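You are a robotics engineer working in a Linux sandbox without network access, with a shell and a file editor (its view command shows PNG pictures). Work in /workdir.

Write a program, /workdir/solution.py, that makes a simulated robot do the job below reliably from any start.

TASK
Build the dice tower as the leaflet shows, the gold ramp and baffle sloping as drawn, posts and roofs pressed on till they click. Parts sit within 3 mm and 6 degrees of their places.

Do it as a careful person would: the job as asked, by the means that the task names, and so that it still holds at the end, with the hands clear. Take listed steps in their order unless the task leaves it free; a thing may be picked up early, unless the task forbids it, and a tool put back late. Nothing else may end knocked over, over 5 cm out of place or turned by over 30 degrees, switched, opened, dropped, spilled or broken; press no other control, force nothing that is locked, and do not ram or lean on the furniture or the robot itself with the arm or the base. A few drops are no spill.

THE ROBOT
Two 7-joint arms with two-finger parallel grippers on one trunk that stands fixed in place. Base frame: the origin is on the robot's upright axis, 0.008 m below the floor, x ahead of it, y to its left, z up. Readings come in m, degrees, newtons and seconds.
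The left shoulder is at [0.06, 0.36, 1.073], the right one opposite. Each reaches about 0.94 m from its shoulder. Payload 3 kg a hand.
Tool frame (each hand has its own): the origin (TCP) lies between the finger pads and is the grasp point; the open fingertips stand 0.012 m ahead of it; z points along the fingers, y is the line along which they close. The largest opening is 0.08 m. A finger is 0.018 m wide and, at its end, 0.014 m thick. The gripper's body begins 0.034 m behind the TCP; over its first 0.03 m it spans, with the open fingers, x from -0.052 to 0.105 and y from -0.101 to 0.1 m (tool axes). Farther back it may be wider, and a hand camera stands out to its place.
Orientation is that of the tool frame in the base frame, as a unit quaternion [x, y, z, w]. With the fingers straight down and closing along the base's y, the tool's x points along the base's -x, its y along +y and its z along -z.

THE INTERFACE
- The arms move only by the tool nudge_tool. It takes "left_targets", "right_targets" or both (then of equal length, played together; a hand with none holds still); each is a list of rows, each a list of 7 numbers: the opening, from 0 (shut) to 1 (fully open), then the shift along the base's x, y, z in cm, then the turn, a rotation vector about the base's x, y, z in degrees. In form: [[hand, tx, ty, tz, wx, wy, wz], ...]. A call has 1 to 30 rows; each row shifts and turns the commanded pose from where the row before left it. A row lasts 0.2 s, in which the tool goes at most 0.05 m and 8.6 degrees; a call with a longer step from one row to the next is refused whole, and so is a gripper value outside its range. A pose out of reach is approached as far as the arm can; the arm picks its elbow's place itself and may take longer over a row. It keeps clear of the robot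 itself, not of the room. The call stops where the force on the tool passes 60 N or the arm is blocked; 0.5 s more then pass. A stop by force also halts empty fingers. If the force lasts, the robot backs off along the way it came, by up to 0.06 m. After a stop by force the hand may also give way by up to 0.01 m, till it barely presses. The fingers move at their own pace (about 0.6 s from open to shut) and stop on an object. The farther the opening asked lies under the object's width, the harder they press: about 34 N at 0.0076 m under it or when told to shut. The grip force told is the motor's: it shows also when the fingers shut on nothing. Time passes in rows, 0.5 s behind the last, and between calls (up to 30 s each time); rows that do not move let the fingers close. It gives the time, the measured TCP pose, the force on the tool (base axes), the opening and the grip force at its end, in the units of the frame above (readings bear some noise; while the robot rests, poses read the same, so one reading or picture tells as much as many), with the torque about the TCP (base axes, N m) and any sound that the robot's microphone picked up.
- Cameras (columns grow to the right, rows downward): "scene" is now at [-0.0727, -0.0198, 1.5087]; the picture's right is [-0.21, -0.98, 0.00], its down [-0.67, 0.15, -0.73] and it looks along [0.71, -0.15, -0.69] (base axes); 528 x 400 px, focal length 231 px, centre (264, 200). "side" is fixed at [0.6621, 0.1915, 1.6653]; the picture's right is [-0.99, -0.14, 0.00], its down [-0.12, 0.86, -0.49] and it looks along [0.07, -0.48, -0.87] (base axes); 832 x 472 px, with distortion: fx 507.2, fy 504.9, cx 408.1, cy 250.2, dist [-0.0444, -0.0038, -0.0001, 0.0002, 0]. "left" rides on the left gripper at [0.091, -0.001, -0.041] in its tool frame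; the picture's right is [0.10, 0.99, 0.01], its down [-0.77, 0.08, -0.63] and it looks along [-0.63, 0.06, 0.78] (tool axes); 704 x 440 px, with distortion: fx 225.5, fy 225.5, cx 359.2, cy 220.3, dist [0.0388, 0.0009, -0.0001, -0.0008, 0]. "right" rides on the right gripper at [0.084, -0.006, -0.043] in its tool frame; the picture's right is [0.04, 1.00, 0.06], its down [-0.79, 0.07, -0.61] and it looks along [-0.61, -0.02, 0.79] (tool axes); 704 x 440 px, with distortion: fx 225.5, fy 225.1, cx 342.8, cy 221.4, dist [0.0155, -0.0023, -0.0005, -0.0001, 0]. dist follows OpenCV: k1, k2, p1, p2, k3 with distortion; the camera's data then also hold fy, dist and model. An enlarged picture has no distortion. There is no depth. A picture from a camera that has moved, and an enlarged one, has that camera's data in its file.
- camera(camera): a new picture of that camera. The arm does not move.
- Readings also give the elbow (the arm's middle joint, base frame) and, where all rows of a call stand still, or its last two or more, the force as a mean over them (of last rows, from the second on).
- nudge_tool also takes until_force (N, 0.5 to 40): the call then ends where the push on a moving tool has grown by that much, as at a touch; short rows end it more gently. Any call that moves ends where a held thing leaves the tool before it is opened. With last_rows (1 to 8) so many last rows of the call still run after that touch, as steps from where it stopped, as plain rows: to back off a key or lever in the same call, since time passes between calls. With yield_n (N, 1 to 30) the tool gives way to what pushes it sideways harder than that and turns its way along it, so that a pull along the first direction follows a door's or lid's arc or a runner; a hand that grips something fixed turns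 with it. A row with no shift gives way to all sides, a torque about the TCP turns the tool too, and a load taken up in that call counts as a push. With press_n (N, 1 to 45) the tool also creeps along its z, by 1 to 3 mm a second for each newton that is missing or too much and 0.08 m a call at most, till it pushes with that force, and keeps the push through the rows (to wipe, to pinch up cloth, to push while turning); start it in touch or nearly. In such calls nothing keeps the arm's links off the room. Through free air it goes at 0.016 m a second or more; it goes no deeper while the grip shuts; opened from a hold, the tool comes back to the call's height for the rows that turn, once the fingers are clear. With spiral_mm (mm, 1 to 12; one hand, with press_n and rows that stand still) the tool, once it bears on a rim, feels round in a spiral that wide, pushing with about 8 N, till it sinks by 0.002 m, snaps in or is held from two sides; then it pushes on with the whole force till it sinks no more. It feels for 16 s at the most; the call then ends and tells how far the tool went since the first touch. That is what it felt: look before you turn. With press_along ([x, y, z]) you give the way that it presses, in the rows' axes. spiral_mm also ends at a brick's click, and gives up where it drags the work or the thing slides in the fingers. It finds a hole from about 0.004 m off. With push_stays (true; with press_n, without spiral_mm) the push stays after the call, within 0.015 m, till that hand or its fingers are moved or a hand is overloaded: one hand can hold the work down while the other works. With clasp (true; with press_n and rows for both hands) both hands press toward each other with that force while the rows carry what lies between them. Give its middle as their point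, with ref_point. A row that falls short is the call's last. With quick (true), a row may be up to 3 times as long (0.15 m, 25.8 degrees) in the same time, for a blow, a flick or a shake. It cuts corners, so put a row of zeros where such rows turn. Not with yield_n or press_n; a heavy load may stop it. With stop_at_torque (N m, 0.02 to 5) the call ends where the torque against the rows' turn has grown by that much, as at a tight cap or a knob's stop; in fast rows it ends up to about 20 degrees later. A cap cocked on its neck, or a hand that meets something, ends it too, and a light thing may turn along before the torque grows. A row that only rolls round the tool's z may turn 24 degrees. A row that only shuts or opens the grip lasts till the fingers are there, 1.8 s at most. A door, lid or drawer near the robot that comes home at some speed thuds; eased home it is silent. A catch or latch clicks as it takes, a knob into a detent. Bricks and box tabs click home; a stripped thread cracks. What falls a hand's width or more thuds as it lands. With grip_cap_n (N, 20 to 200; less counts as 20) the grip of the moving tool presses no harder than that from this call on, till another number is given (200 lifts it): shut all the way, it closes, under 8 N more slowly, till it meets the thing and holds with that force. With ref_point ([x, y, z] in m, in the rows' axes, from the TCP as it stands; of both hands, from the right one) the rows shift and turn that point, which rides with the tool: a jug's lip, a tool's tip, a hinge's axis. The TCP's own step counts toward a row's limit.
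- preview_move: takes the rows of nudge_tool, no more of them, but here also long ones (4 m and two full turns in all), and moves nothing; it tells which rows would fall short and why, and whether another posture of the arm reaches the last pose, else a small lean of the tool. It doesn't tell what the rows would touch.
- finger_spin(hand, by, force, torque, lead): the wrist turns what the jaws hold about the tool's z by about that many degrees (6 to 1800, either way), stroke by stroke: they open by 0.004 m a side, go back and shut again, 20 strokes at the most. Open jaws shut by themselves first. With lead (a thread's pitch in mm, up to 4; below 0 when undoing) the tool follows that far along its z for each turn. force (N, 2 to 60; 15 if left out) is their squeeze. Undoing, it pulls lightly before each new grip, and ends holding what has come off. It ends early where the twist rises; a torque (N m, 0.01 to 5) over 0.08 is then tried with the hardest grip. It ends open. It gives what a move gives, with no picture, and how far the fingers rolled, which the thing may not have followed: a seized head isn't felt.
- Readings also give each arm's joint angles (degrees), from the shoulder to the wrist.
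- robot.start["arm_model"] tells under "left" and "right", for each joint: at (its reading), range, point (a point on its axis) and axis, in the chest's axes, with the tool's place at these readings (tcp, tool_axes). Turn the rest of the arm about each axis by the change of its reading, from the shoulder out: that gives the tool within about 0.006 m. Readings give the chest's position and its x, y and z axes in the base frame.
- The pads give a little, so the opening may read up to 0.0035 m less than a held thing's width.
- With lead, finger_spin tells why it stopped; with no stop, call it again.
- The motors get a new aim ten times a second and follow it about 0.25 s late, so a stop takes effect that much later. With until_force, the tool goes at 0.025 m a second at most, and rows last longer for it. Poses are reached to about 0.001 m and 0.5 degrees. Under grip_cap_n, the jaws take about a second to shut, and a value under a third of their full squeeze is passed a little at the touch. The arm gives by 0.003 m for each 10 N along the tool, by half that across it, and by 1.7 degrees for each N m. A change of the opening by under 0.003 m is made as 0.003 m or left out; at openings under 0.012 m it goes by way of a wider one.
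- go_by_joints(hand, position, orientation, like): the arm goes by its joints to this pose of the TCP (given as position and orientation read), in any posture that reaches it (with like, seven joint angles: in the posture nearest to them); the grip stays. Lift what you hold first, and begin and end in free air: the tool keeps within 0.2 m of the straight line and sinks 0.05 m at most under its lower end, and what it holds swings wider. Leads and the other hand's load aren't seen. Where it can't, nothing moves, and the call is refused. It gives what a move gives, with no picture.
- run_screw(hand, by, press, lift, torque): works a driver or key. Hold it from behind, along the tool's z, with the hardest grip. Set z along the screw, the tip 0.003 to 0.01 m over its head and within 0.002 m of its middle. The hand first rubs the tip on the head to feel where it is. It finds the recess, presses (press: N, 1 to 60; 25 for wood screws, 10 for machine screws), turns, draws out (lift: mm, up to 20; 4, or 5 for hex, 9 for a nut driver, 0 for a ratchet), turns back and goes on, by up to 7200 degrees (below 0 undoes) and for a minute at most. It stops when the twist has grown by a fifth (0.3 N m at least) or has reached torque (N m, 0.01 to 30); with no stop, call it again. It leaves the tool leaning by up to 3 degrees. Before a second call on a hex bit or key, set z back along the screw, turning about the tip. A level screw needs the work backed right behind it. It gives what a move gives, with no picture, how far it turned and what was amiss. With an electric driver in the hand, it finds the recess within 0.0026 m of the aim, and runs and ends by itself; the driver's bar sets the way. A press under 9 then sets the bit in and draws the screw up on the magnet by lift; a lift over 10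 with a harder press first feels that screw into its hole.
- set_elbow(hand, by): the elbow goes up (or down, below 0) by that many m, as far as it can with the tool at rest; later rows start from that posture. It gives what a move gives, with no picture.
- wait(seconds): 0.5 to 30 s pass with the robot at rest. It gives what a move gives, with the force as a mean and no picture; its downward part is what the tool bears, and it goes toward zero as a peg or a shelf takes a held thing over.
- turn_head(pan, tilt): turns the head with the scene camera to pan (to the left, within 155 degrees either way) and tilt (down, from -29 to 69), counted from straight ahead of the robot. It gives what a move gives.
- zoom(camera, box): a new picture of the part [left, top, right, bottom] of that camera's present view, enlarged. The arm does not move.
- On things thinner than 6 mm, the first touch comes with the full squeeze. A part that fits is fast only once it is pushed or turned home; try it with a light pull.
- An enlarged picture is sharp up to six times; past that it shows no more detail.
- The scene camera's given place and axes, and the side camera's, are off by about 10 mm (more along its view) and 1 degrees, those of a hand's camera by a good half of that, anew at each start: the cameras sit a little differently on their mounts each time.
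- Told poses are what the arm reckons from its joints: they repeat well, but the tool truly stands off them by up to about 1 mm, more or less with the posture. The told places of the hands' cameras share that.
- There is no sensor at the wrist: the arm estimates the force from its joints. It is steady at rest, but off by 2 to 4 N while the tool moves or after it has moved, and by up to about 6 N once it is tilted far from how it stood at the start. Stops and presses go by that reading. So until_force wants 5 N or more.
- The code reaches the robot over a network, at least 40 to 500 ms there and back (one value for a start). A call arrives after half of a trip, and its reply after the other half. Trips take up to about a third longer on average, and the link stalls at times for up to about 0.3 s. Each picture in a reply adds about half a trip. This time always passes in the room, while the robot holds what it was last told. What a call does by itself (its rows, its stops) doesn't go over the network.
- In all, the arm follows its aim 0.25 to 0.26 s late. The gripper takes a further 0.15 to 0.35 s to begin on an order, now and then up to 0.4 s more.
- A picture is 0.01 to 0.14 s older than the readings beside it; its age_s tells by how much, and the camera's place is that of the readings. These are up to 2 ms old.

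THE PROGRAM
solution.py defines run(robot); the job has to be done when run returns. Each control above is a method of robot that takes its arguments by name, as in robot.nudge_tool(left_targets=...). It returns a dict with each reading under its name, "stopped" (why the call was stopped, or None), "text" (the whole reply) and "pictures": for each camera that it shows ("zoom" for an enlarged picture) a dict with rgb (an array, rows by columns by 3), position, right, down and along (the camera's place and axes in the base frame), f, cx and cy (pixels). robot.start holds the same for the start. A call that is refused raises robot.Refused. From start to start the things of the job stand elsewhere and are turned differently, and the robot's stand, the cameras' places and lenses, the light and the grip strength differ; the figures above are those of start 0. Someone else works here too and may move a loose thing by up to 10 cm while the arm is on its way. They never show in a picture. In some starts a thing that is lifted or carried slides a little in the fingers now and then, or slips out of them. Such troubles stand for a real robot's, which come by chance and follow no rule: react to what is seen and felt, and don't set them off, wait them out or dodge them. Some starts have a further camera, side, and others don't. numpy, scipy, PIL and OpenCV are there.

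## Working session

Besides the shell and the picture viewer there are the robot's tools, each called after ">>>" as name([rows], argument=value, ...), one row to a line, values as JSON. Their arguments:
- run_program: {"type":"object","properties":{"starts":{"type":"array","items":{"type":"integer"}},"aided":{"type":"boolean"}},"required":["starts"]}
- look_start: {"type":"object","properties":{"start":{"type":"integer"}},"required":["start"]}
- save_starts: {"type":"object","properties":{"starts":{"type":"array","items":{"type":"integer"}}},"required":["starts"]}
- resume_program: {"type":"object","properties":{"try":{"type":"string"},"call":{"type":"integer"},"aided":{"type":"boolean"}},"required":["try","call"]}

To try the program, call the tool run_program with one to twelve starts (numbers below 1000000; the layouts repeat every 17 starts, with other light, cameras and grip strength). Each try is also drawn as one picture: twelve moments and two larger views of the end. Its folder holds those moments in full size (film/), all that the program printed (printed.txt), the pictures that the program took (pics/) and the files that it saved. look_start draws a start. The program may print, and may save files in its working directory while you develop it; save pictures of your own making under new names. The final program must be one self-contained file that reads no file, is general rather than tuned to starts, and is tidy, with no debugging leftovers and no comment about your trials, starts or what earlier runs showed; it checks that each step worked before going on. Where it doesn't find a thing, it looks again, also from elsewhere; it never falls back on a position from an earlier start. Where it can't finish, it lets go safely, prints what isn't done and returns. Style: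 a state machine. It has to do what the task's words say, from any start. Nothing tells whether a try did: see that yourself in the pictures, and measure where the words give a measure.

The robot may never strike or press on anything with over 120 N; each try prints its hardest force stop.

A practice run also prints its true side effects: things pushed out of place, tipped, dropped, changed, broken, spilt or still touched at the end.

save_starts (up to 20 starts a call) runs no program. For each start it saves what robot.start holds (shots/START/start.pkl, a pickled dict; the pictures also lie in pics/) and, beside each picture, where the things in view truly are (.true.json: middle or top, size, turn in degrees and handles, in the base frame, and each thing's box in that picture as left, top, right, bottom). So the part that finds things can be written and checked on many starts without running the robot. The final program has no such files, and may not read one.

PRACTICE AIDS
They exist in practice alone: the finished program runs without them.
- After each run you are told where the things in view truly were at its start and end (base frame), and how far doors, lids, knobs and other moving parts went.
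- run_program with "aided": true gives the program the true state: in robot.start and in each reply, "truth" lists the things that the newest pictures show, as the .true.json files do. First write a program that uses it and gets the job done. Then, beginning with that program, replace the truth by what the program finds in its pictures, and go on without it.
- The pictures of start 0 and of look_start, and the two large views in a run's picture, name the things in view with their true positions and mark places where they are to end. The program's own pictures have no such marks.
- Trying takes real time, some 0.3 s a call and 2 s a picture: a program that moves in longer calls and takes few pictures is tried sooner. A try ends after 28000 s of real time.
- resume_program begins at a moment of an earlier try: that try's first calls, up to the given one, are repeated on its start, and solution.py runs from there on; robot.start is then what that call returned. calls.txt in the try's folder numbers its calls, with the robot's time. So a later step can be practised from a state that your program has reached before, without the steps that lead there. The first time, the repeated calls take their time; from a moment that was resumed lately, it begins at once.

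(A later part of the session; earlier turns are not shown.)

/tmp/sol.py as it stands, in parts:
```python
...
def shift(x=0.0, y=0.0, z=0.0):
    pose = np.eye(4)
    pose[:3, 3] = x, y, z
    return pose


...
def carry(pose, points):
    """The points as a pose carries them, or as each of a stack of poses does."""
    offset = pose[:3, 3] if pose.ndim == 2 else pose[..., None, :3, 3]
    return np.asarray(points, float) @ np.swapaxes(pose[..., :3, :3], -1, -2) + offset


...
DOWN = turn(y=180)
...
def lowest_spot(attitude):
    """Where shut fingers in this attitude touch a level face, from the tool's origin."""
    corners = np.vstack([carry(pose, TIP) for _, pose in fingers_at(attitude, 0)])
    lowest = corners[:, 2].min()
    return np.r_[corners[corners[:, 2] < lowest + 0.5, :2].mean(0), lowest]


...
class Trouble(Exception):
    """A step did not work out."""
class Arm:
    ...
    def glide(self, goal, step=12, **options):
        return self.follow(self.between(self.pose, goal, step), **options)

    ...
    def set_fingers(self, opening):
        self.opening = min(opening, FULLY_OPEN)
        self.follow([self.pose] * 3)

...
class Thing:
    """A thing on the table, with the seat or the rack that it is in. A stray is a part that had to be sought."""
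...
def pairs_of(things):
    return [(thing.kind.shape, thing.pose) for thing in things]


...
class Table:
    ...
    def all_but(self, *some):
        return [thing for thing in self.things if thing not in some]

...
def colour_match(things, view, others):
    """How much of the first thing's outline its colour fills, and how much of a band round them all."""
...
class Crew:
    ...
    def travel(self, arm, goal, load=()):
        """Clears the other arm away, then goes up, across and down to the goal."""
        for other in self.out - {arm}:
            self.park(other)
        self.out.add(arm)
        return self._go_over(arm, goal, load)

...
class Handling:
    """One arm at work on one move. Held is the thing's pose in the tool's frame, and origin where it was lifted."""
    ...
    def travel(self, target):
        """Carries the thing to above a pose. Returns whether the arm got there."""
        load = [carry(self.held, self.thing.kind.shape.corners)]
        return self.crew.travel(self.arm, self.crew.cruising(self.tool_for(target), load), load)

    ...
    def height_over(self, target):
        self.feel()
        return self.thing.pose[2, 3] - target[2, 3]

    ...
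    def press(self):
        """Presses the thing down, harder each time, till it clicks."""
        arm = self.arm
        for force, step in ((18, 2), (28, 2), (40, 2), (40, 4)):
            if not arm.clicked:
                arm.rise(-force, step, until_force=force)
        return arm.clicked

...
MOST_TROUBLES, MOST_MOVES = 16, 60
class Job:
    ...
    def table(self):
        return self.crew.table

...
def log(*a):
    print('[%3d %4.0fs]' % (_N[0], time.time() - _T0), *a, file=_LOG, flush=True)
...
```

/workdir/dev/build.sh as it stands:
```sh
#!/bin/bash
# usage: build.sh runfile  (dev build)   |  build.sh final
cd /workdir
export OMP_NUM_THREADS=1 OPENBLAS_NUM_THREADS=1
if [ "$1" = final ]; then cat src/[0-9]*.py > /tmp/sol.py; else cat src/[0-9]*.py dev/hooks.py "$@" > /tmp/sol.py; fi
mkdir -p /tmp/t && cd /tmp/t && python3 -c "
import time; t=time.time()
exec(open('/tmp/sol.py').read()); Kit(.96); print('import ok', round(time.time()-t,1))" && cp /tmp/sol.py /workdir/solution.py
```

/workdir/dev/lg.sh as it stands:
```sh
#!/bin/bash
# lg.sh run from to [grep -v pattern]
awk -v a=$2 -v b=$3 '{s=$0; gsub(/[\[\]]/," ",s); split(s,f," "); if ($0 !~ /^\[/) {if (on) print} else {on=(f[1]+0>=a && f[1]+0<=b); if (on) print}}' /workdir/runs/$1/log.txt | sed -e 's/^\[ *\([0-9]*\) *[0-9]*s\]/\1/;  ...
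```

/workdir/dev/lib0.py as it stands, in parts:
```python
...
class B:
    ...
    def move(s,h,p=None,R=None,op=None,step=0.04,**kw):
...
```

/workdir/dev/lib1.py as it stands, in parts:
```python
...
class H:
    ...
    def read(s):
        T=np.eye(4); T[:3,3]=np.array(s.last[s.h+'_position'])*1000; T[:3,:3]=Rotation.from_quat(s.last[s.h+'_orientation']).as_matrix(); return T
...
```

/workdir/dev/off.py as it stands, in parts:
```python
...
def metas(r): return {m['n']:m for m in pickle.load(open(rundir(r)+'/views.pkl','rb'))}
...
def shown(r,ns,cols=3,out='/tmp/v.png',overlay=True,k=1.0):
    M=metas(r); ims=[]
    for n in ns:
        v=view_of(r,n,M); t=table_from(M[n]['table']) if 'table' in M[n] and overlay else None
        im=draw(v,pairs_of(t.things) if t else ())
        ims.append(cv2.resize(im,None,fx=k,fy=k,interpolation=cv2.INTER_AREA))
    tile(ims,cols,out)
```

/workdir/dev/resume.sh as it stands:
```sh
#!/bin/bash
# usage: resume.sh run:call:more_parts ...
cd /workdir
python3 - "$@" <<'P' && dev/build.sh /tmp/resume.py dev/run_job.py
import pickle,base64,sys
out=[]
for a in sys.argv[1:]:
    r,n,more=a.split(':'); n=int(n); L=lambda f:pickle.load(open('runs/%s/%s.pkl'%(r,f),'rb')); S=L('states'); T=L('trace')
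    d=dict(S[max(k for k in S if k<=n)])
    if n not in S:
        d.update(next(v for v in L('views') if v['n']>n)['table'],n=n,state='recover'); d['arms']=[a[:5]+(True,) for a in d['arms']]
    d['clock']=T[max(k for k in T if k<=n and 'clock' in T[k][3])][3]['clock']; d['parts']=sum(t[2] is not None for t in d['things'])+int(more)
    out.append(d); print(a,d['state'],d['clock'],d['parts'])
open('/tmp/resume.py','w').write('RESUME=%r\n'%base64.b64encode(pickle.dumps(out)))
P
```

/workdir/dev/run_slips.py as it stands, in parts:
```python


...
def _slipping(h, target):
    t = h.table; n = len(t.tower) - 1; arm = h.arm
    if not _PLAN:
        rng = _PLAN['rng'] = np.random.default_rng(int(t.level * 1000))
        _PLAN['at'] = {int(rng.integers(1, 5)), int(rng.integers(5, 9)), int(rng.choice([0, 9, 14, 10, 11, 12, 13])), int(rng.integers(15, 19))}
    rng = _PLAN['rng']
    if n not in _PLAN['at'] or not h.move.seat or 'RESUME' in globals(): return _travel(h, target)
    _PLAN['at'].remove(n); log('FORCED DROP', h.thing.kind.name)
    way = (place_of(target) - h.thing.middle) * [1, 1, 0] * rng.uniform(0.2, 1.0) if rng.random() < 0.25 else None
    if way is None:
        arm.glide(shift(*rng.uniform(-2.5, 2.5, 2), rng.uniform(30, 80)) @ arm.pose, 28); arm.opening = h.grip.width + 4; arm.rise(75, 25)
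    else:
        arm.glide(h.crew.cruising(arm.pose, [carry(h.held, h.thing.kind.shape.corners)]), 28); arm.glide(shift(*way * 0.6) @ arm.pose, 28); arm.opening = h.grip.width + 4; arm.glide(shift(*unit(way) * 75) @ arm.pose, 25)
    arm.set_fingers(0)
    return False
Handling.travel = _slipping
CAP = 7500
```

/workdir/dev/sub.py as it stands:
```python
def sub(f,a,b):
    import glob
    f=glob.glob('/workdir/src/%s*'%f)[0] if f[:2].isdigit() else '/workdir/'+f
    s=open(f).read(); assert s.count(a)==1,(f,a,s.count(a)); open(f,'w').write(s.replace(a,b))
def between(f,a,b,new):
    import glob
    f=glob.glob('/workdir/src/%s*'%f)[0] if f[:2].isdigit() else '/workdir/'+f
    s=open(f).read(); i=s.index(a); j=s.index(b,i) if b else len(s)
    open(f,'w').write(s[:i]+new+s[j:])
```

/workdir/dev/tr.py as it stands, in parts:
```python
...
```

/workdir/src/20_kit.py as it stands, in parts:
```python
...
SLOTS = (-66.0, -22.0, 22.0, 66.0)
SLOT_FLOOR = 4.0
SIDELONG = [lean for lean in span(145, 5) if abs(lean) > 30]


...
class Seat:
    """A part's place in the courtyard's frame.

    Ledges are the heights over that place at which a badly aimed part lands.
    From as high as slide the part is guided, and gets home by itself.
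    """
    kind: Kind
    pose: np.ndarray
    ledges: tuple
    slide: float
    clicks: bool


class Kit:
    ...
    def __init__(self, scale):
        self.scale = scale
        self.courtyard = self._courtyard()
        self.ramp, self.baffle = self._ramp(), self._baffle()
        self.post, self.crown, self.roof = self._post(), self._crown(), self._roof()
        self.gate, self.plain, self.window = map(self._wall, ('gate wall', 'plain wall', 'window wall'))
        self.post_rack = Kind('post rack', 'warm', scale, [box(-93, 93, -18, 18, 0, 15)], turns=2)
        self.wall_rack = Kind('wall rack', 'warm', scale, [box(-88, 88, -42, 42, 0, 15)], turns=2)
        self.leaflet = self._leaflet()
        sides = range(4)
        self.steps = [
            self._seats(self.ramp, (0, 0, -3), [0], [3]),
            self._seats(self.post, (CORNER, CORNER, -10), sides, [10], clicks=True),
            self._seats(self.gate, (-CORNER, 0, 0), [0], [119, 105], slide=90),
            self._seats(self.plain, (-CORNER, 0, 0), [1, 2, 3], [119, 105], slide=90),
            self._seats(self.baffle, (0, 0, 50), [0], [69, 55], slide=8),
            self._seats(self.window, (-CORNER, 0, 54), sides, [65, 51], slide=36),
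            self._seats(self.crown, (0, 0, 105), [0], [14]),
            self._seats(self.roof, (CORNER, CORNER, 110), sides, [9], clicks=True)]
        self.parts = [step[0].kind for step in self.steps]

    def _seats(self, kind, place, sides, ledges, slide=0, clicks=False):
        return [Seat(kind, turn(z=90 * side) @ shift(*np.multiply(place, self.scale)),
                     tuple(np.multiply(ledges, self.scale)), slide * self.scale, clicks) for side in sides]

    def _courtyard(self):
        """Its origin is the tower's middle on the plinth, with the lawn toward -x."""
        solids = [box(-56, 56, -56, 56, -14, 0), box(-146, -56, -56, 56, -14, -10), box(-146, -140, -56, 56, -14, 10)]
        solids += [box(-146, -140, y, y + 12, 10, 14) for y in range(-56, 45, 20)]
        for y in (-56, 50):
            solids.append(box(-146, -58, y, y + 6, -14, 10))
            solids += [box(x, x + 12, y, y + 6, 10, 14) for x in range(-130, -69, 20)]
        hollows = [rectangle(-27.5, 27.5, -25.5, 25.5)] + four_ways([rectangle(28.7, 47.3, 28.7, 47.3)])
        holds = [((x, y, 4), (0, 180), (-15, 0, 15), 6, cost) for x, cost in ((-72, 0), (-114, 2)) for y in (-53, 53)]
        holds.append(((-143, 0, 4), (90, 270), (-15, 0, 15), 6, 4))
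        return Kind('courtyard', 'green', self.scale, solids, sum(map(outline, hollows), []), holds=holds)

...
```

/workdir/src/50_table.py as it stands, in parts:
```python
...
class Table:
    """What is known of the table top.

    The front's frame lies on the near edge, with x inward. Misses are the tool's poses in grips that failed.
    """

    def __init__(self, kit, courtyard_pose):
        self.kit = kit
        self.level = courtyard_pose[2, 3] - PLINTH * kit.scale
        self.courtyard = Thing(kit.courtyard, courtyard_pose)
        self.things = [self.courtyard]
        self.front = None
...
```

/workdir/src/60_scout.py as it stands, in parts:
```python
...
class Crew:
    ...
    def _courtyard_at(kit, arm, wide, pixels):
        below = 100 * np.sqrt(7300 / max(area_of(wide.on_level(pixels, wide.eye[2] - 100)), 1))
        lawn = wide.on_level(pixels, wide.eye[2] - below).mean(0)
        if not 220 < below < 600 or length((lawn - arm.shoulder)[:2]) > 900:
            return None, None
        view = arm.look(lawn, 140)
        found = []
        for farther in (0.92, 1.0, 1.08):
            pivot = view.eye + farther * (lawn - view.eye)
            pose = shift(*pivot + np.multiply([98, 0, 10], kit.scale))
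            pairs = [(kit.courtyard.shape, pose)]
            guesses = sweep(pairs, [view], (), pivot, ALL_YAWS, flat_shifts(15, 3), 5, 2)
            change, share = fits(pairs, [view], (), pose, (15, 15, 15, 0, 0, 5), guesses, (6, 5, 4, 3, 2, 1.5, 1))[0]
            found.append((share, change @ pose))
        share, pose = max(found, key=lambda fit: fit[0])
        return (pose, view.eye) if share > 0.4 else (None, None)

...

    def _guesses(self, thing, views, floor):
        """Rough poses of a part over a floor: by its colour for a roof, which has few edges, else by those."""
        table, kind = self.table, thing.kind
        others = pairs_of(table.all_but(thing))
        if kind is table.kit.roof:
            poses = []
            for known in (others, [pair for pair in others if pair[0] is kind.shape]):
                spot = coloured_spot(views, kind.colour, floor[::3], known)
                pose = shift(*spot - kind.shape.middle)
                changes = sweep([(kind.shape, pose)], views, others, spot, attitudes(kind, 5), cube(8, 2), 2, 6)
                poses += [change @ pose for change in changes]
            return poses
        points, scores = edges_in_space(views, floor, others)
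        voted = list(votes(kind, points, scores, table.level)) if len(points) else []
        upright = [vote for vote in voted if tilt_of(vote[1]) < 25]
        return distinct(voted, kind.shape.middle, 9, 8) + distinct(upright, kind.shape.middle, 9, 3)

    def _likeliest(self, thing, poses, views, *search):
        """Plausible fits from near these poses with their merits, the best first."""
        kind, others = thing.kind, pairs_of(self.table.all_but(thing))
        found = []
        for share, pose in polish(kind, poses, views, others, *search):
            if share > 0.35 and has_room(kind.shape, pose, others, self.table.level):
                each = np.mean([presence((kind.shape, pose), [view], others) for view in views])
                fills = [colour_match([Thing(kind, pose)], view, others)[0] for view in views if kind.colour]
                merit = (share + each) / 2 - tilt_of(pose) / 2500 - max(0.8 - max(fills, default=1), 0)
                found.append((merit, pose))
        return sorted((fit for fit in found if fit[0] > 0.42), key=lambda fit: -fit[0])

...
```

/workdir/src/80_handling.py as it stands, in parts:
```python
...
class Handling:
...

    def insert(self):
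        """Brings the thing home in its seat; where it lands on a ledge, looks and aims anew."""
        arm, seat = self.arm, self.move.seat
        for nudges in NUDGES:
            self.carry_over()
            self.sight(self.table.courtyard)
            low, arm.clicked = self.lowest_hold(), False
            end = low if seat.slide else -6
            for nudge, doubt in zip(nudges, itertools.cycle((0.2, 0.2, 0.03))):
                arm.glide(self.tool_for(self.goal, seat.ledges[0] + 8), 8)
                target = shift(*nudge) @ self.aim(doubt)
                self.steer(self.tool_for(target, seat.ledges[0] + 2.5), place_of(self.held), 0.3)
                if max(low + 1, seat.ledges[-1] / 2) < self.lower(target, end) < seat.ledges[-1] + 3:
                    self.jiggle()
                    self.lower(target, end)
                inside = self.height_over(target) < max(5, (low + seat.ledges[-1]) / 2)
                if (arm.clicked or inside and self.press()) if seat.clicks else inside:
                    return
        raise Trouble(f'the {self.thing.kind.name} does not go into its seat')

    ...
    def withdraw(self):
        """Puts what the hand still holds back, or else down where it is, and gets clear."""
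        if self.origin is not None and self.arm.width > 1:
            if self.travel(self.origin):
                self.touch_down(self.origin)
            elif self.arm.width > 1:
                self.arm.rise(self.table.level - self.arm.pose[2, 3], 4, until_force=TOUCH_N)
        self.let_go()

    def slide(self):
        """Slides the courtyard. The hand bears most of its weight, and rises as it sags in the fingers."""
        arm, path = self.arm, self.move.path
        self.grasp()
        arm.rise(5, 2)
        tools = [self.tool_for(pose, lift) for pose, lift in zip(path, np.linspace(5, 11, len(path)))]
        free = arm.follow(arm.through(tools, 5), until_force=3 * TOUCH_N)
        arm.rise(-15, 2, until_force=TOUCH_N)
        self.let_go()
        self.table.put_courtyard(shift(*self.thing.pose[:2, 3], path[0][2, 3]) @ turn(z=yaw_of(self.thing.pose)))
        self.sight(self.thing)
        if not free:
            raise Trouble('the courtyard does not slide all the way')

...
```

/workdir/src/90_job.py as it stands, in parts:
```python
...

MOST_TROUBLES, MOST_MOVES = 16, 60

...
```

```bash
cd /workdir && export OMP_NUM_THREADS=1 OPENBLAS_NUM_THREADS=1; cp -r src /tmp/src_028; cat > /tmp/e.py <<'P'
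exec(open('/workdir/dev/sub.py').read())
sub('80','''        if self.origin is not None and self.arm.width > 1:
            if self.travel(self.origin):
''','''        if self.origin is not None:
            self.arm.set_fingers(0)
            if self.arm.width > 1 and self.travel(self.origin):
''')
sub('80','''    def insert(self):''','''    def bear_down(self, target):
        """Presses with the fingertips astride the thing's neck, where it can't slide through them."""
        arm, self.origin = self.arm, None
        arm.set_fingers(self.grip.opening)
        arm.glide(shift(*carry(target, [0, 0, self.move.seat.neck + 8]) - lowest_spot(arm.pose)) @ arm.pose, 4)
        arm.set_fingers(NECK_WIDTH)
        if not self.press():
            raise Trouble(f'the {self.thing.kind.name} does not click')

    def insert(self):''')
sub('80','''                inside = self.height_over(target) < max(5, (low + seat.ledges[-1]) / 2)
                if (arm.clicked or inside and self.press()) if seat.clicks else inside:
                    return
''','''                if arm.clicked or self.height_over(target) < max(5, (low + seat.ledges[-1]) / 2):
                    if seat.clicks and not self.press():
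                        self.bear_down(target)
                    return
        self.table.misses.append(self.goal @ self.grip.pose)
''')
sub('20','''    From as high as slide the part is guided, and gets home by itself.
''','''    From as high as slide the part is guided, and gets home by itself. A part
    that has to click has a neck, the height from which it is narrow.
''')
sub('20','''    clicks: bool
''','''    neck: float

    @property
    def clicks(self):
        return self.neck > 0
''')
sub('20','[10], clicks=True)','[10], neck=115)')
sub('20','[9], clicks=True)','[9], neck=27)')
sub('20','slide=0, clicks=False','slide=0, neck=0')
sub('20','slide * self.scale, clicks)','slide * self.scale, neck * self.scale)')
sub('20','SLOT_FLOOR = 4.0\n','SLOT_FLOOR = 4.0\nNECK_WIDTH = 10.0\n')
sub('60','''                fills = [colour_match([Thing(kind, pose)], view, others)[0] for view in views if kind.colour]
''','''                fills = [colour_match([Thing(kind, pose)], view, known)[0]
                         for view in views for known in self._hiders(thing) if kind.colour]
''')
sub('60','''            for known in (others, [pair for pair in others if pair[0] is kind.shape]):
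''','''            for known in self._hiders(thing):
''')
sub('60','''    def _guesses(self''','''    def _hiders(self, thing):
        """What to leave out of a picture when a part's colour is sought: all else or, if it lies on top, its twins."""
        others = self.table.all_but(thing)
        return pairs_of(others), pairs_of(other for other in others if other.kind is thing.kind)

    def _guesses(self''')
sub('90','MOST_TROUBLES, MOST_MOVES = 16, 60','MOST_TROUBLES, MOST_MOVES = 14, 60')
sub('50','in grips that failed','in grips and fits that failed')
P
python3 /tmp/e.py; grep -E "TAKE (post|roof)" runs/029_start2007/log.txt | cut -c1-80; dev/lg.sh 029_start2007 575 625 'likeliest|steered|uf.: 16' | cut -c1-150 | grep -A8 "TAKE roof" | head -12; grep -n TROUBLE runs/029_start2007/log.txt | cut -c1-120
```

```text
[160  620s] TAKE post by left width 18 lean +0 cost 0.0 [-37.  37. -10.]
[182  671s] TAKE post by left width 18 lean +0 cost 0.0 [-37. -37. -10.]
[207  729s] TAKE post by left width 18 lean +5 cost 0.3 [ 37. -37. -10.]
[232  787s] TAKE post by left width 18 lean +15 cost 1.7 [ 37.  37. -10.]
[524 1412s] TAKE roof by right width 24 lean +0 cost 0.0 [ 37.  37. 108.]
[565 1616s] TAKE roof by right width 24 lean +0 cost 0.1 [ 37.  37. 108.]
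[667 2163s] TAKE roof by right width 24 lean +0 cost 0.0 [-37. -37. 108.]
[695 2282s] TAKE roof by right width 24 lean +0 cost 0.5 [ 37. -37. 108.]
[720 2364s] TAKE roof by right width 24 lean -24 cost 8.2 [-37.  37. 108.]
67:[ 96  445s] TROUBLE the courtyard is not where it was
325:[528 1420s]    grasp TROUBLE the roof has been moved shares [0.09 0.09 0.09]
326:[528 1420s] TROUBLE the roof has been moved
```

```bash
cd /workdir && export OMP_NUM_THREADS=1 OPENBLAS_NUM_THREADS=1; dev/lg.sh 029_start2007 524 530 'likeliest|steered|uf.: 16' | cut -c1-130; dev/lg.sh 029_start2007 531 564 | grep SEEK | cut -c1-130; dev/lg.sh 029_start2007 566 666 'likeliest|steered|uf.: (16|18|28)|! row|sight' | sed 's/tower \[[^]]*\]//' | cut -c1-100 | awk 'NR<14 || NR>32'; dev/lg.sh 029_start2007 84 104 'likeliest|steered' | cut -c1-150
cat > /tmp/bd.py <<'P'


_press = Handling.press; _bear = Handling.bear_down
def _bd(h, target):
    log('BEAR DOWN'); Handling.press = _press
    try: _bear(h, target)
    finally: Handling.press = _skip
def _skip(h): return h.arm.clicked if h.thing.kind.name == 'post' or len(h.table.tower) < 19 else _press(h)
Handling.press, Handling.bear_down = _skip, _bd
P
sed -i 's#dev/build.sh /tmp/resume.py dev/run_job.py#dev/build.sh /tmp/resume.py dev/run_job.py $EXTRA#' dev/resume.sh; EXTRA=/tmp/bd.py dev/resume.sh 029_start2007:695:2 029_start2010:211:5
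nohup sh -c 'python3 dev/t_seek.py 12 6 8 14 22 30 34 48 60 64 74 13; echo neg; python3 dev/t_seek.py neg 12 13 6 8 14 22 34 48 60 74' > /tmp/seek.txt 2>&1 &
```

```text
524 seated crown [0.83] T [-0.1 1.4 -0.4] yaw 0.1 tilt 0/0.0
524 TAKE roof by right width 24 lean +0 cost 0.0 [37. 37. 108.]
526 sight roof [-0.36 0.38 -0.02 0.32] 0.84 [0.85] 
528 UNSEEN roof [0. 0. 0. 0.] 0.0 [0.09] 
528 grasp TROUBLE the roof has been moved shares [0.09 0.09 0.09]
528 TROUBLE the roof has been moved
528 RECOVER 
558 SEEK roof [724. -172. 754.] [785.4 -143.6 734.4] yaw 50.2 tilt 0.0 
577 grasped width 23.0/24.0 [0.26 0. -0.23 -0. -0.16 0.] [-0.6 1.9 0.8]
580 in hand [1.9 -0.09 -2.2 0.01 -1.56 0.] [0.73, 0.24, 0.98] w 23.0 
584 aim: hand [0.02 -0.17 -1.01 0.02 -0.01 -0.]  [0.9, 0.28, 0.99, 0.74] 
590 {'uf': 8} STOP at [0.99 0.3 1.12 0.12 0.22 -0.04] F [-1. 0.4 1.4] w 23.0 
593 {'uf': 40} STOP at [1.49 0.09 -4.58 0.02 -0.1 0.06] F [-1.1 1.2 1.8] w 23.9 
594 {'uf': 40} STOP at [1.35 0.16 -4.78 -0.05 -0.32 -0.04] F [-0.8 0.9 3.9] w 23.9 
597 aim: hand [1.82 -0.04 -8.13 -0.01 -0.08 0.]  [0.22, 0.32, 0.99, 0.72] 
600 {'uf': 8} STOP at [-0.05 0.16 2.27 0.14 0.24 -0.02] F [1. 0. 1.] w 23.8 
603 {'uf': 40} STOP at [0.53 0.08 2.16 -0.01 0.16 -0.18] F [-1.3 -1.1 5.] w 23.7 
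604 {'uf': 40} STOP at [0.61 0.02 2.16 0.07 0.02 -0.02] F [-2. -0.6 6.8] w 23.7 
607 aim: hand [1.89 -0.11 -8.15 -0.03 -0.08 0.]  [0.99, 0.29, 0.99, 0.74] 
613 {'uf': 8} STOP at [-0.05 -0.23 2.09 0.09 0.04 0.] F [0.5 -0.3 2.3] w 23.7 
616 {'uf': 40} STOP at [0.06 -0.34 2.09 -0.12 -0.25 -0.15] F [-1.4 -0.2 4.3] w 23.7 
655 {'uf': 40} STOP at [-0.9 0.59 2.9 0.03 -0.56 -0.25] F [-2.7 -2.8 6.] w 23.1 
658 aim: hand [2.51 -0.12 -7.61 -0.02 -0.1 0.]  [0.94, 0.61, 1.0, 0.73] 
661 {'uf': 8} STOP at [-0.3 -0.42 2.26 -0.19 0.33 0.38] F [0. -0.3 2.7] w 23.1 
664 ! heard: snap | row 11
664 {'uf': 40} STOP at [0.21 -0.48 1.65 -0. 0.15 -0.13] F [-3.6 -1.1 6.3] w 23.0 CLICK
88 grasped width 5.9/5.9 [-0. 0. 0.3 0. 0.11 0.] [-0.5 -0.1 0.7]
91 ! row 26
92 ! row 4
95 ! stopped in row 6 (right hand): the held thing left the tool; the commanded pose is now the measured one
96 UNSEEN courtyard [-0. 0. 0. -0.] 0.04 [0.06] T [-56.2 -6. 0.1] yaw 23.9 tilt 0/0.0
96 TROUBLE the courtyard is not where it was
96 RECOVER 
100 sight courtyard [8.88 -74.4 0.06 -23.45] 0.03 [0.76] T [1.5 1.4 0.1] yaw 0.4 tilt 0/0.0
101 sight courtyard [-0.12 -0.05 -0.09 -0.02] 0.87 [0.87] T [1.5 1.3 0.] yaw 0.4 tilt 0/0.0
103 sight crown [-1.25 0.79 0.19 -0.05] 0.85 [0.85] T [1.1 0.3 -1.3] yaw 0.4 tilt 0/0.0
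029_start2007:695:2 plan 1429.0 19
029_start2010:211:5 recover 500.9 5
import ok 2.6
```

>>> resume_program(try="029_start2007", call=695, aided=true)

```text
start 2007: the program ran to its end; ended at 1551 s after 64 calls; force stops 1, the hardest at 71 N; side effects: none; picture: runs/030_start2007/film.png
truly, at the start (base frame, m): tower courtyard middle [0.784, -0.042, 0.75], turned -90.0 degrees; dice ramp middle [0.862, 0.29, 0.751], turned -48.0 degrees; gate wall middle [0.778, 0.162, 0.764], turned 96.0 degrees; window wall middle [0.735, 0.158, 0.764], turned 96.0 degrees; plain wall middle [0.738, -0.314, 0.764], turned 96.0 degrees; window wall middle [0.821, 0.167, 0.764], turned 96.0 degrees; plain wall middle [0.692, 0.154, 0.764], turned 96.0 degrees; window wall middle [0.823, -0.305, 0.764], turned -84.0 degrees; plain wall middle [0.781, -0.31, 0.764], turned 96.0 degrees; window wall middle [0.866, -0.301, 0.764], turned -84.0 degrees; dice baffle middle [0.662, 0.271, 0.75], turned -49.0 degrees; battlement crown middle [0.779, -0.455, 0.745], turned -98.0 degrees; grooved post middle [0.702, 0.055, 0.802], turned -84.0 degrees; grooved post middle [0.745, 0.059, 0.802], turned -84.0 degrees; grooved post middle [0.788, 0.063, 0.802], turned -84.0 degrees; grooved post middle [0.83, 0.067, 0.802], turned -84.0 degrees
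truly, at the end (base frame, m): tower courtyard middle [0.618, -0.056, 0.75], turned 4.0 degrees; dice ramp middle [0.615, -0.012, 0.763], turned 5.0 degrees; gate wall middle [0.617, -0.049, 0.775], turned -176.0 degrees; window wall middle [0.652, -0.009, 0.828], turned 94.0 degrees; plain wall middle [0.612, 0.025, 0.775], turned 4.0 degrees; window wall middle [0.578, -0.015, 0.828], turned 94.0 degrees; plain wall middle [0.652, -0.009, 0.775], turned 94.0 degrees; window wall middle [0.618, -0.049, 0.828], turned -175.0 degrees; plain wall middle [0.578, -0.015, 0.775], turned 94.0 degrees; window wall middle [0.612, 0.024, 0.828], turned 4.0 degrees; dice baffle middle [0.615, -0.012, 0.814], turned 4.0 degrees; battlement crown middle [0.614, -0.012, 0.863], turned 4.0 degrees; grooved post middle [0.654, -0.046, 0.804], turned -85.0 degrees; grooved post middle [0.581, -0.052, 0.804], turned -176.0 degrees; grooved post middle [0.649, 0.028, 0.804], turned -176.0 degrees; grooved post middle [0.575, 0.022, 0.804], turned -176.0 degrees
troubles 0 parts 19 calls 759 secs 1743
```

```bash
cd /workdir; dev/lg.sh 030_start2007 712 760 'likeliest|steered|uf.: 16|sight|! row' | cut -c1-130; grep limit runs/029_start2007/log.txt | cut -c1-140; python3 dev/tr.py 029_start2007 88 95; cat /tmp/seek.txt
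```

```text
714 {'uf': 8} STOP at [0.09 0.45 1.35 0.01 0.11 0.15] F [-1.8 0.7 2.4] w 22.7 
714 BEAR DOWN
718 {'uf': 18} STOP at [0.05 -0.39 27.35 -0.14 0.03 0.15] F [-0.5 -0.5 6.2] w 8.1 
719 {'uf': 28} STOP at [0.48 -1.63 24.55 -0.14 0.03 0.15] F [-0.1 -1.8 9.] w 11.1 
720 ! heard: snap | row 17
720 {'uf': 40} STOP at [1.38 -2.86 21.56 -0.96 -0.31 0.15] F [-5.1 -4.5 11.2] w 12.7 CLICK
722 SHORT [1.7 0.1 -7.6]
723 TAKE roof by right width 24 lean -24 cost 8.2 [-37. 37. 108.]
732 grasped width 22.7/24.0 [0.57 0. -0.44 -0. 0.15 -0.] [1.3 0.9 1.3]
736 in hand [3.16 -0.11 -1.61 -0. -0.46 -0.] [0.75, 0.29, 1.0] w 22.7 
740 aim: hand [1.33 -0.21 -0.03 0.01 0.28 0.] tower [0.18 -0.19 0.24 0.01 -0.05 -0.12] [0.82, 0.49, 1.0, 0.65] 
746 {'uf': 8} STOP at [-0.55 -0.36 0.39 0.01 -0.1 -0.12] F [-1.1 -2.4 1.2] w 22.7 
747 {'uf': 18} STOP at [-0.49 -0.14 0.39 0.01 -0.1 -0.12] F [-0.6 -2.3 0.6] w 22.7 
748 {'uf': 28} STOP at [-0.73 0.19 -0.29 0.61 -0.09 -0.1] F [-1.5 -2.3 2.3] w 22.7 
749 {'uf': 40} STOP at [-0.85 0.27 -2.28 0.64 -0.05 -0.35] F [-1.6 -2.9 2.] w 23.0 
750 {'uf': 40} STOP at [-0.95 0.28 -2.5 0.32 0.26 -0.4] F [-1.7 -2.8 5.6] w 22.7 
750 BEAR DOWN
754 {'uf': 18} STOP at [2.68 5.9 31.2 0.45 0.32 -0.26] F [-1.2 -0.3 8.3] w 6.4 
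755 {'uf': 28} STOP at [2.08 5.94 29.59 0.32 0.23 -0.29] F [-1. -1.1 7.4] w 8.5 
756 ! heard: snap | row 13
756 {'uf': 40} STOP at [2.89 5.31 24.89 0.15 -0.08 -0.37] F [-3.2 -1.3 8.1] w 11.4 CLICK
[692 2268s]    ! heard: snap | stopped in row 12 (right hand): the force on the tool passed its limit at 71 N (the readings are from after t
88 r 3 0.0 [0. 0. 0. 0. 0. 0.] -> [716.8 -92.6 757.9] [-0.5, -0.1, 0.7] 5.9 310.1
89 r 3 0.0 [0. 0. 5. 0. 0. 0.] -> [716.2 -92.9 759.9] [-1.1, 0.5, -6.6] 5.9 311.3
90 r 30 0.0 [-39.6 -76.3 5. 0.3 -0.5 32.8] -> [ 679.5 -169. 767.1] [2.8, 1.2, -5.3] 6.8 317.9
91 r 30 0.0 [-0.5 47.8 2.9 0. -0. 65. ] -> [ 685.6 -157.7 768.5] [0.0, -0.3, -0.9] 20.5 323.7 long as the tool got
92 r 8 0.0 [ 0. 0. -15. 0. -0. -0.] -> [ 685.5 -157.9 768.5] [1.4, 0.1, 0.8] 20.2 325.1 long as the tool got
93 r 3 0.19 [0. 0. 0. 0. 0. 0.] -> [ 685.6 -158. 768.5] [1.2, -1.5, 0.6] 20.2 326.3
94 r 3 0.19 [ 0. 0. 12. 0. -0. 0.] -> [ 684.7 -158.4 777.5] [1.9, -0.8, -6.0] 19.9 327.5
95 r 11 0.19 [ 0. 0. 124.2 -0. -0. 0. ] -> [ 684. -157.3 837.4] [-0.8, 1.9, 0.3] 14.6 329.0 now the measured one
12 ro 1 1 0.88 C 0.89 d0 t90/90 h12 59s
6 po 1 1 0.77 C 0.80 d0 t78/78 h31 52s
8 cr 1 1 0.82 C 0.82 d1 t43/43 h41 51s
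14 po 1 1 0.76 C 0.80 d0 t90/90 h23 59s
22 po 1 1 0.84 C 0.77 d0 t90/90 h8 61s
30 po 1 1 0.76 C 0.86 d0 t90/90 h8 64s
34 po 1 1 0.84 C 0.79 d0 t90/90 h24 61s
48 ba 1 1 0.85 C 0.81 d0 t13/13 h25 62s
60 po 1 1 0.76 C 0.85 d0 t100/100 h18 63s
64 po 1 1 0.79 C 0.84 d0 t90/90 h9 64s
74 po 1 1 0.83 C 0.77 d0 t90/90 h23 64s
13 ro 1 1 0.90 C 0.81 d0 t116/116 h9 69s
neg
12 ro 1 0 -  26s
13 ro 1 0 -  26s
6 po 1 0 -  14s
8 cr 1 0 -  24s
14 po 1 1 0.81 F 0.80 d63 t90/90 h23 36s
22 po 1 0 -  10s
34 po 1 0 -  11s
48 ba 1 0 -  26s
60 po 1 0 -  11s
74 po 1 0 -  14s
```

```bash
cd /workdir && export OMP_NUM_THREADS=1 OPENBLAS_NUM_THREADS=1; cat > /tmp/e.py <<'P'
exec(open('/workdir/dev/sub.py').read())
sub('80','''None, None
            arm.set_fingers(self.grip.opening)
''','''None, None
            arm.set_fingers(max(self.grip.opening, arm.width + 9))
''')
sub('80','np.linspace(5, 11, len(path))','np.linspace(5, 9, len(path))')
sub('20','holds = [((x, y, 4), (0, 180)','holds = [((x, y, 2.5), (0, 180)')
sub('20','((-143, 0, 4), (90, 270)','((-143, 0, 2.5), (90, 270)')
P
python3 /tmp/e.py; cat > /tmp/c14.py <<'P'
exec(open('/workdir/dev/off.py').read())
C=pickle.load(open('/workdir/dev/cases.pkl','rb')); c=C[14]; M=metas(c['run']); ns=[n for n in M if c['views'][0]<n<=c['views'][1]]
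shown(c['run'],ns[1:3],cols=2,k=.6)
P
python3 /tmp/c14.py; EXTRA=/tmp/bd.py dev/resume.sh 029_start2010:211:3 029_start2007:232:1
```

```text
029_start2010:211:3 recover 500.9 3
029_start2007:232:1 plan 589.6 5
import ok 2.6
```

View /tmp/v.png

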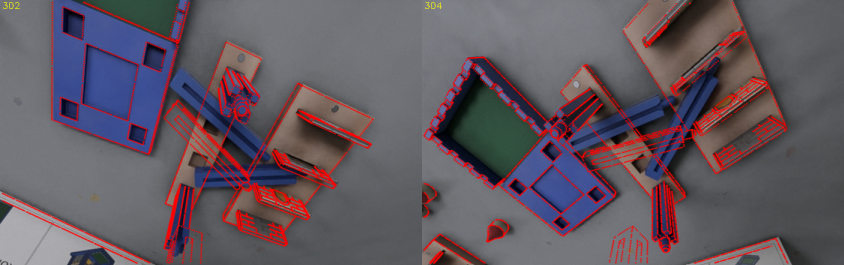

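>>> resume_program(try="029_start2010", call=211, aided=true)

```text
start 2010: the program ran to its end; ended at 917 s after 166 calls; force stops 0; side effects: none; picture: runs/031_start2010/film.png
truly, at the start (base frame, m): tower courtyard middle [0.712, -0.355, 0.747], turned -97.0 degrees; dice ramp middle [0.899, -0.118, 0.748], turned -77.0 degrees; gate wall middle [0.83, -0.133, 0.76], turned 76.0 degrees; window wall middle [0.589, -0.557, 0.76], turned -104.0 degrees; plain wall middle [0.788, -0.122, 0.76], turned 76.0 degrees; window wall middle [0.746, -0.112, 0.76], turned 76.0 degrees; plain wall middle [0.631, -0.567, 0.76], turned -104.0 degrees; window wall middle [0.673, -0.578, 0.76], turned -104.0 degrees; plain wall middle [0.704, -0.101, 0.76], turned 76.0 degrees; window wall middle [0.715, -0.589, 0.76], turned -104.0 degrees; dice baffle middle [0.738, 0.02, 0.747], turned -65.0 degrees; battlement crown middle [0.728, -0.748, 0.741], turned -102.0 degrees; grooved post middle [0.68, -0.198, 0.799], turned -104.0 degrees; grooved post middle [0.722, -0.209, 0.799], turned -104.0 degrees; grooved post middle [0.764, -0.219, 0.799], turned -104.0 degrees; grooved post middle [0.805, -0.23, 0.799], turned -104.0 degrees
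truly, at the end (base frame, m): tower courtyard middle [0.684, -0.338, 0.747], turned -97.0 degrees; dice ramp middle [0.728, -0.344, 0.759], turned -97.0 degrees; gate wall middle [0.51, -0.406, 0.757], turned -119.0 degrees; window wall middle [0.589, -0.557, 0.76], turned -104.0 degrees; plain wall middle [0.788, -0.122, 0.76], turned 76.0 degrees; window wall middle [0.746, -0.112, 0.76], turned 76.0 degrees; plain wall middle [0.631, -0.567, 0.76], turned -104.0 degrees; window wall middle [0.673, -0.578, 0.76], turned -104.0 degrees; plain wall middle [0.704, -0.101, 0.76], turned 76.0 degrees; window wall middle [0.715, -0.589, 0.76], turned -104.0 degrees; dice baffle middle [0.738, 0.02, 0.747], turned -65.0 degrees; battlement crown middle [0.728, -0.748, 0.741], turned -102.0 degrees; grooved post middle [0.696, -0.302, 0.801], turned -97.0 degrees; grooved post middle [0.511, -0.334, 0.795], turned -30.0 degrees; grooved post middle [0.77, -0.312, 0.801], turned -7.0 degrees; grooved post middle [0.805, -0.23, 0.799], turned -104.0 degrees
troubles 0 parts 3 calls 377 secs 734
```

```bash
cd /workdir; dev/lg.sh 031_start2010 211 380 | grep -E "SEEK|TAKE|BEAR|CLICK|seated|SLIDE" | cut -c1-130; cat > /tmp/e.py <<'P'
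exec(open('/workdir/dev/sub.py').read())
sub('dev/run_slips.py',"{int(rng.integers(1, 5)), int(rng.integers(5, 9)), int(rng.choice([0, 9, 14, 10, 11, 12, 13])), int(rng.integers(15, 19))}","{int(rng.integers(0, 10)), int(rng.integers(10, 19))}")
sub('dev/run_slips.py',"rng.random() < 0.25","rng.random() < 0.4")
sub('dev/run_slips.py',"CAP = 7500","CAP = 9500")
P
python3 /tmp/e.py; dev/build.sh dev/run_job.py dev/run_slips.py
```

```text
265 SEEK ramp [611. -51. 742.] False T [-120.3 298.1 -21.2] yaw 4.9 tilt 0/0.1
291 SEEK ramp [781. -51. 742.] [730.6 -348.9 749.] yaw -3.9 tilt 0.3 T [-0.3 0.1 1.8] yaw 0.1 tilt 0/0.3
293 TAKE ramp by right width 49 lean +0 cost 0.0 [0. 0. -3.]
319 seated ramp [1.0] T [-0. 0.6 2.3] yaw -0.3 tilt 0/0.0
319 TAKE post by right width 18 lean +0 cost 0.0 [37. 37. -10.]
342 BEAR DOWN
347 {'uf': 28} STOP at [0.79 0.61 22.01 -0.24 0.06 0.13] F [-1.3 0.5 5.5] w 9.7 CLICK
350 TAKE post by right width 18 lean +0 cost 0.0 [-37. 37. -10.]
370 BEAR DOWN
374 {'uf': 18} STOP at [-1.27 0.14 22.45 -0.03 0.05 0.04] F [0.8 3. -0.7] w 9.2 CLICK
import ok 2.8
```

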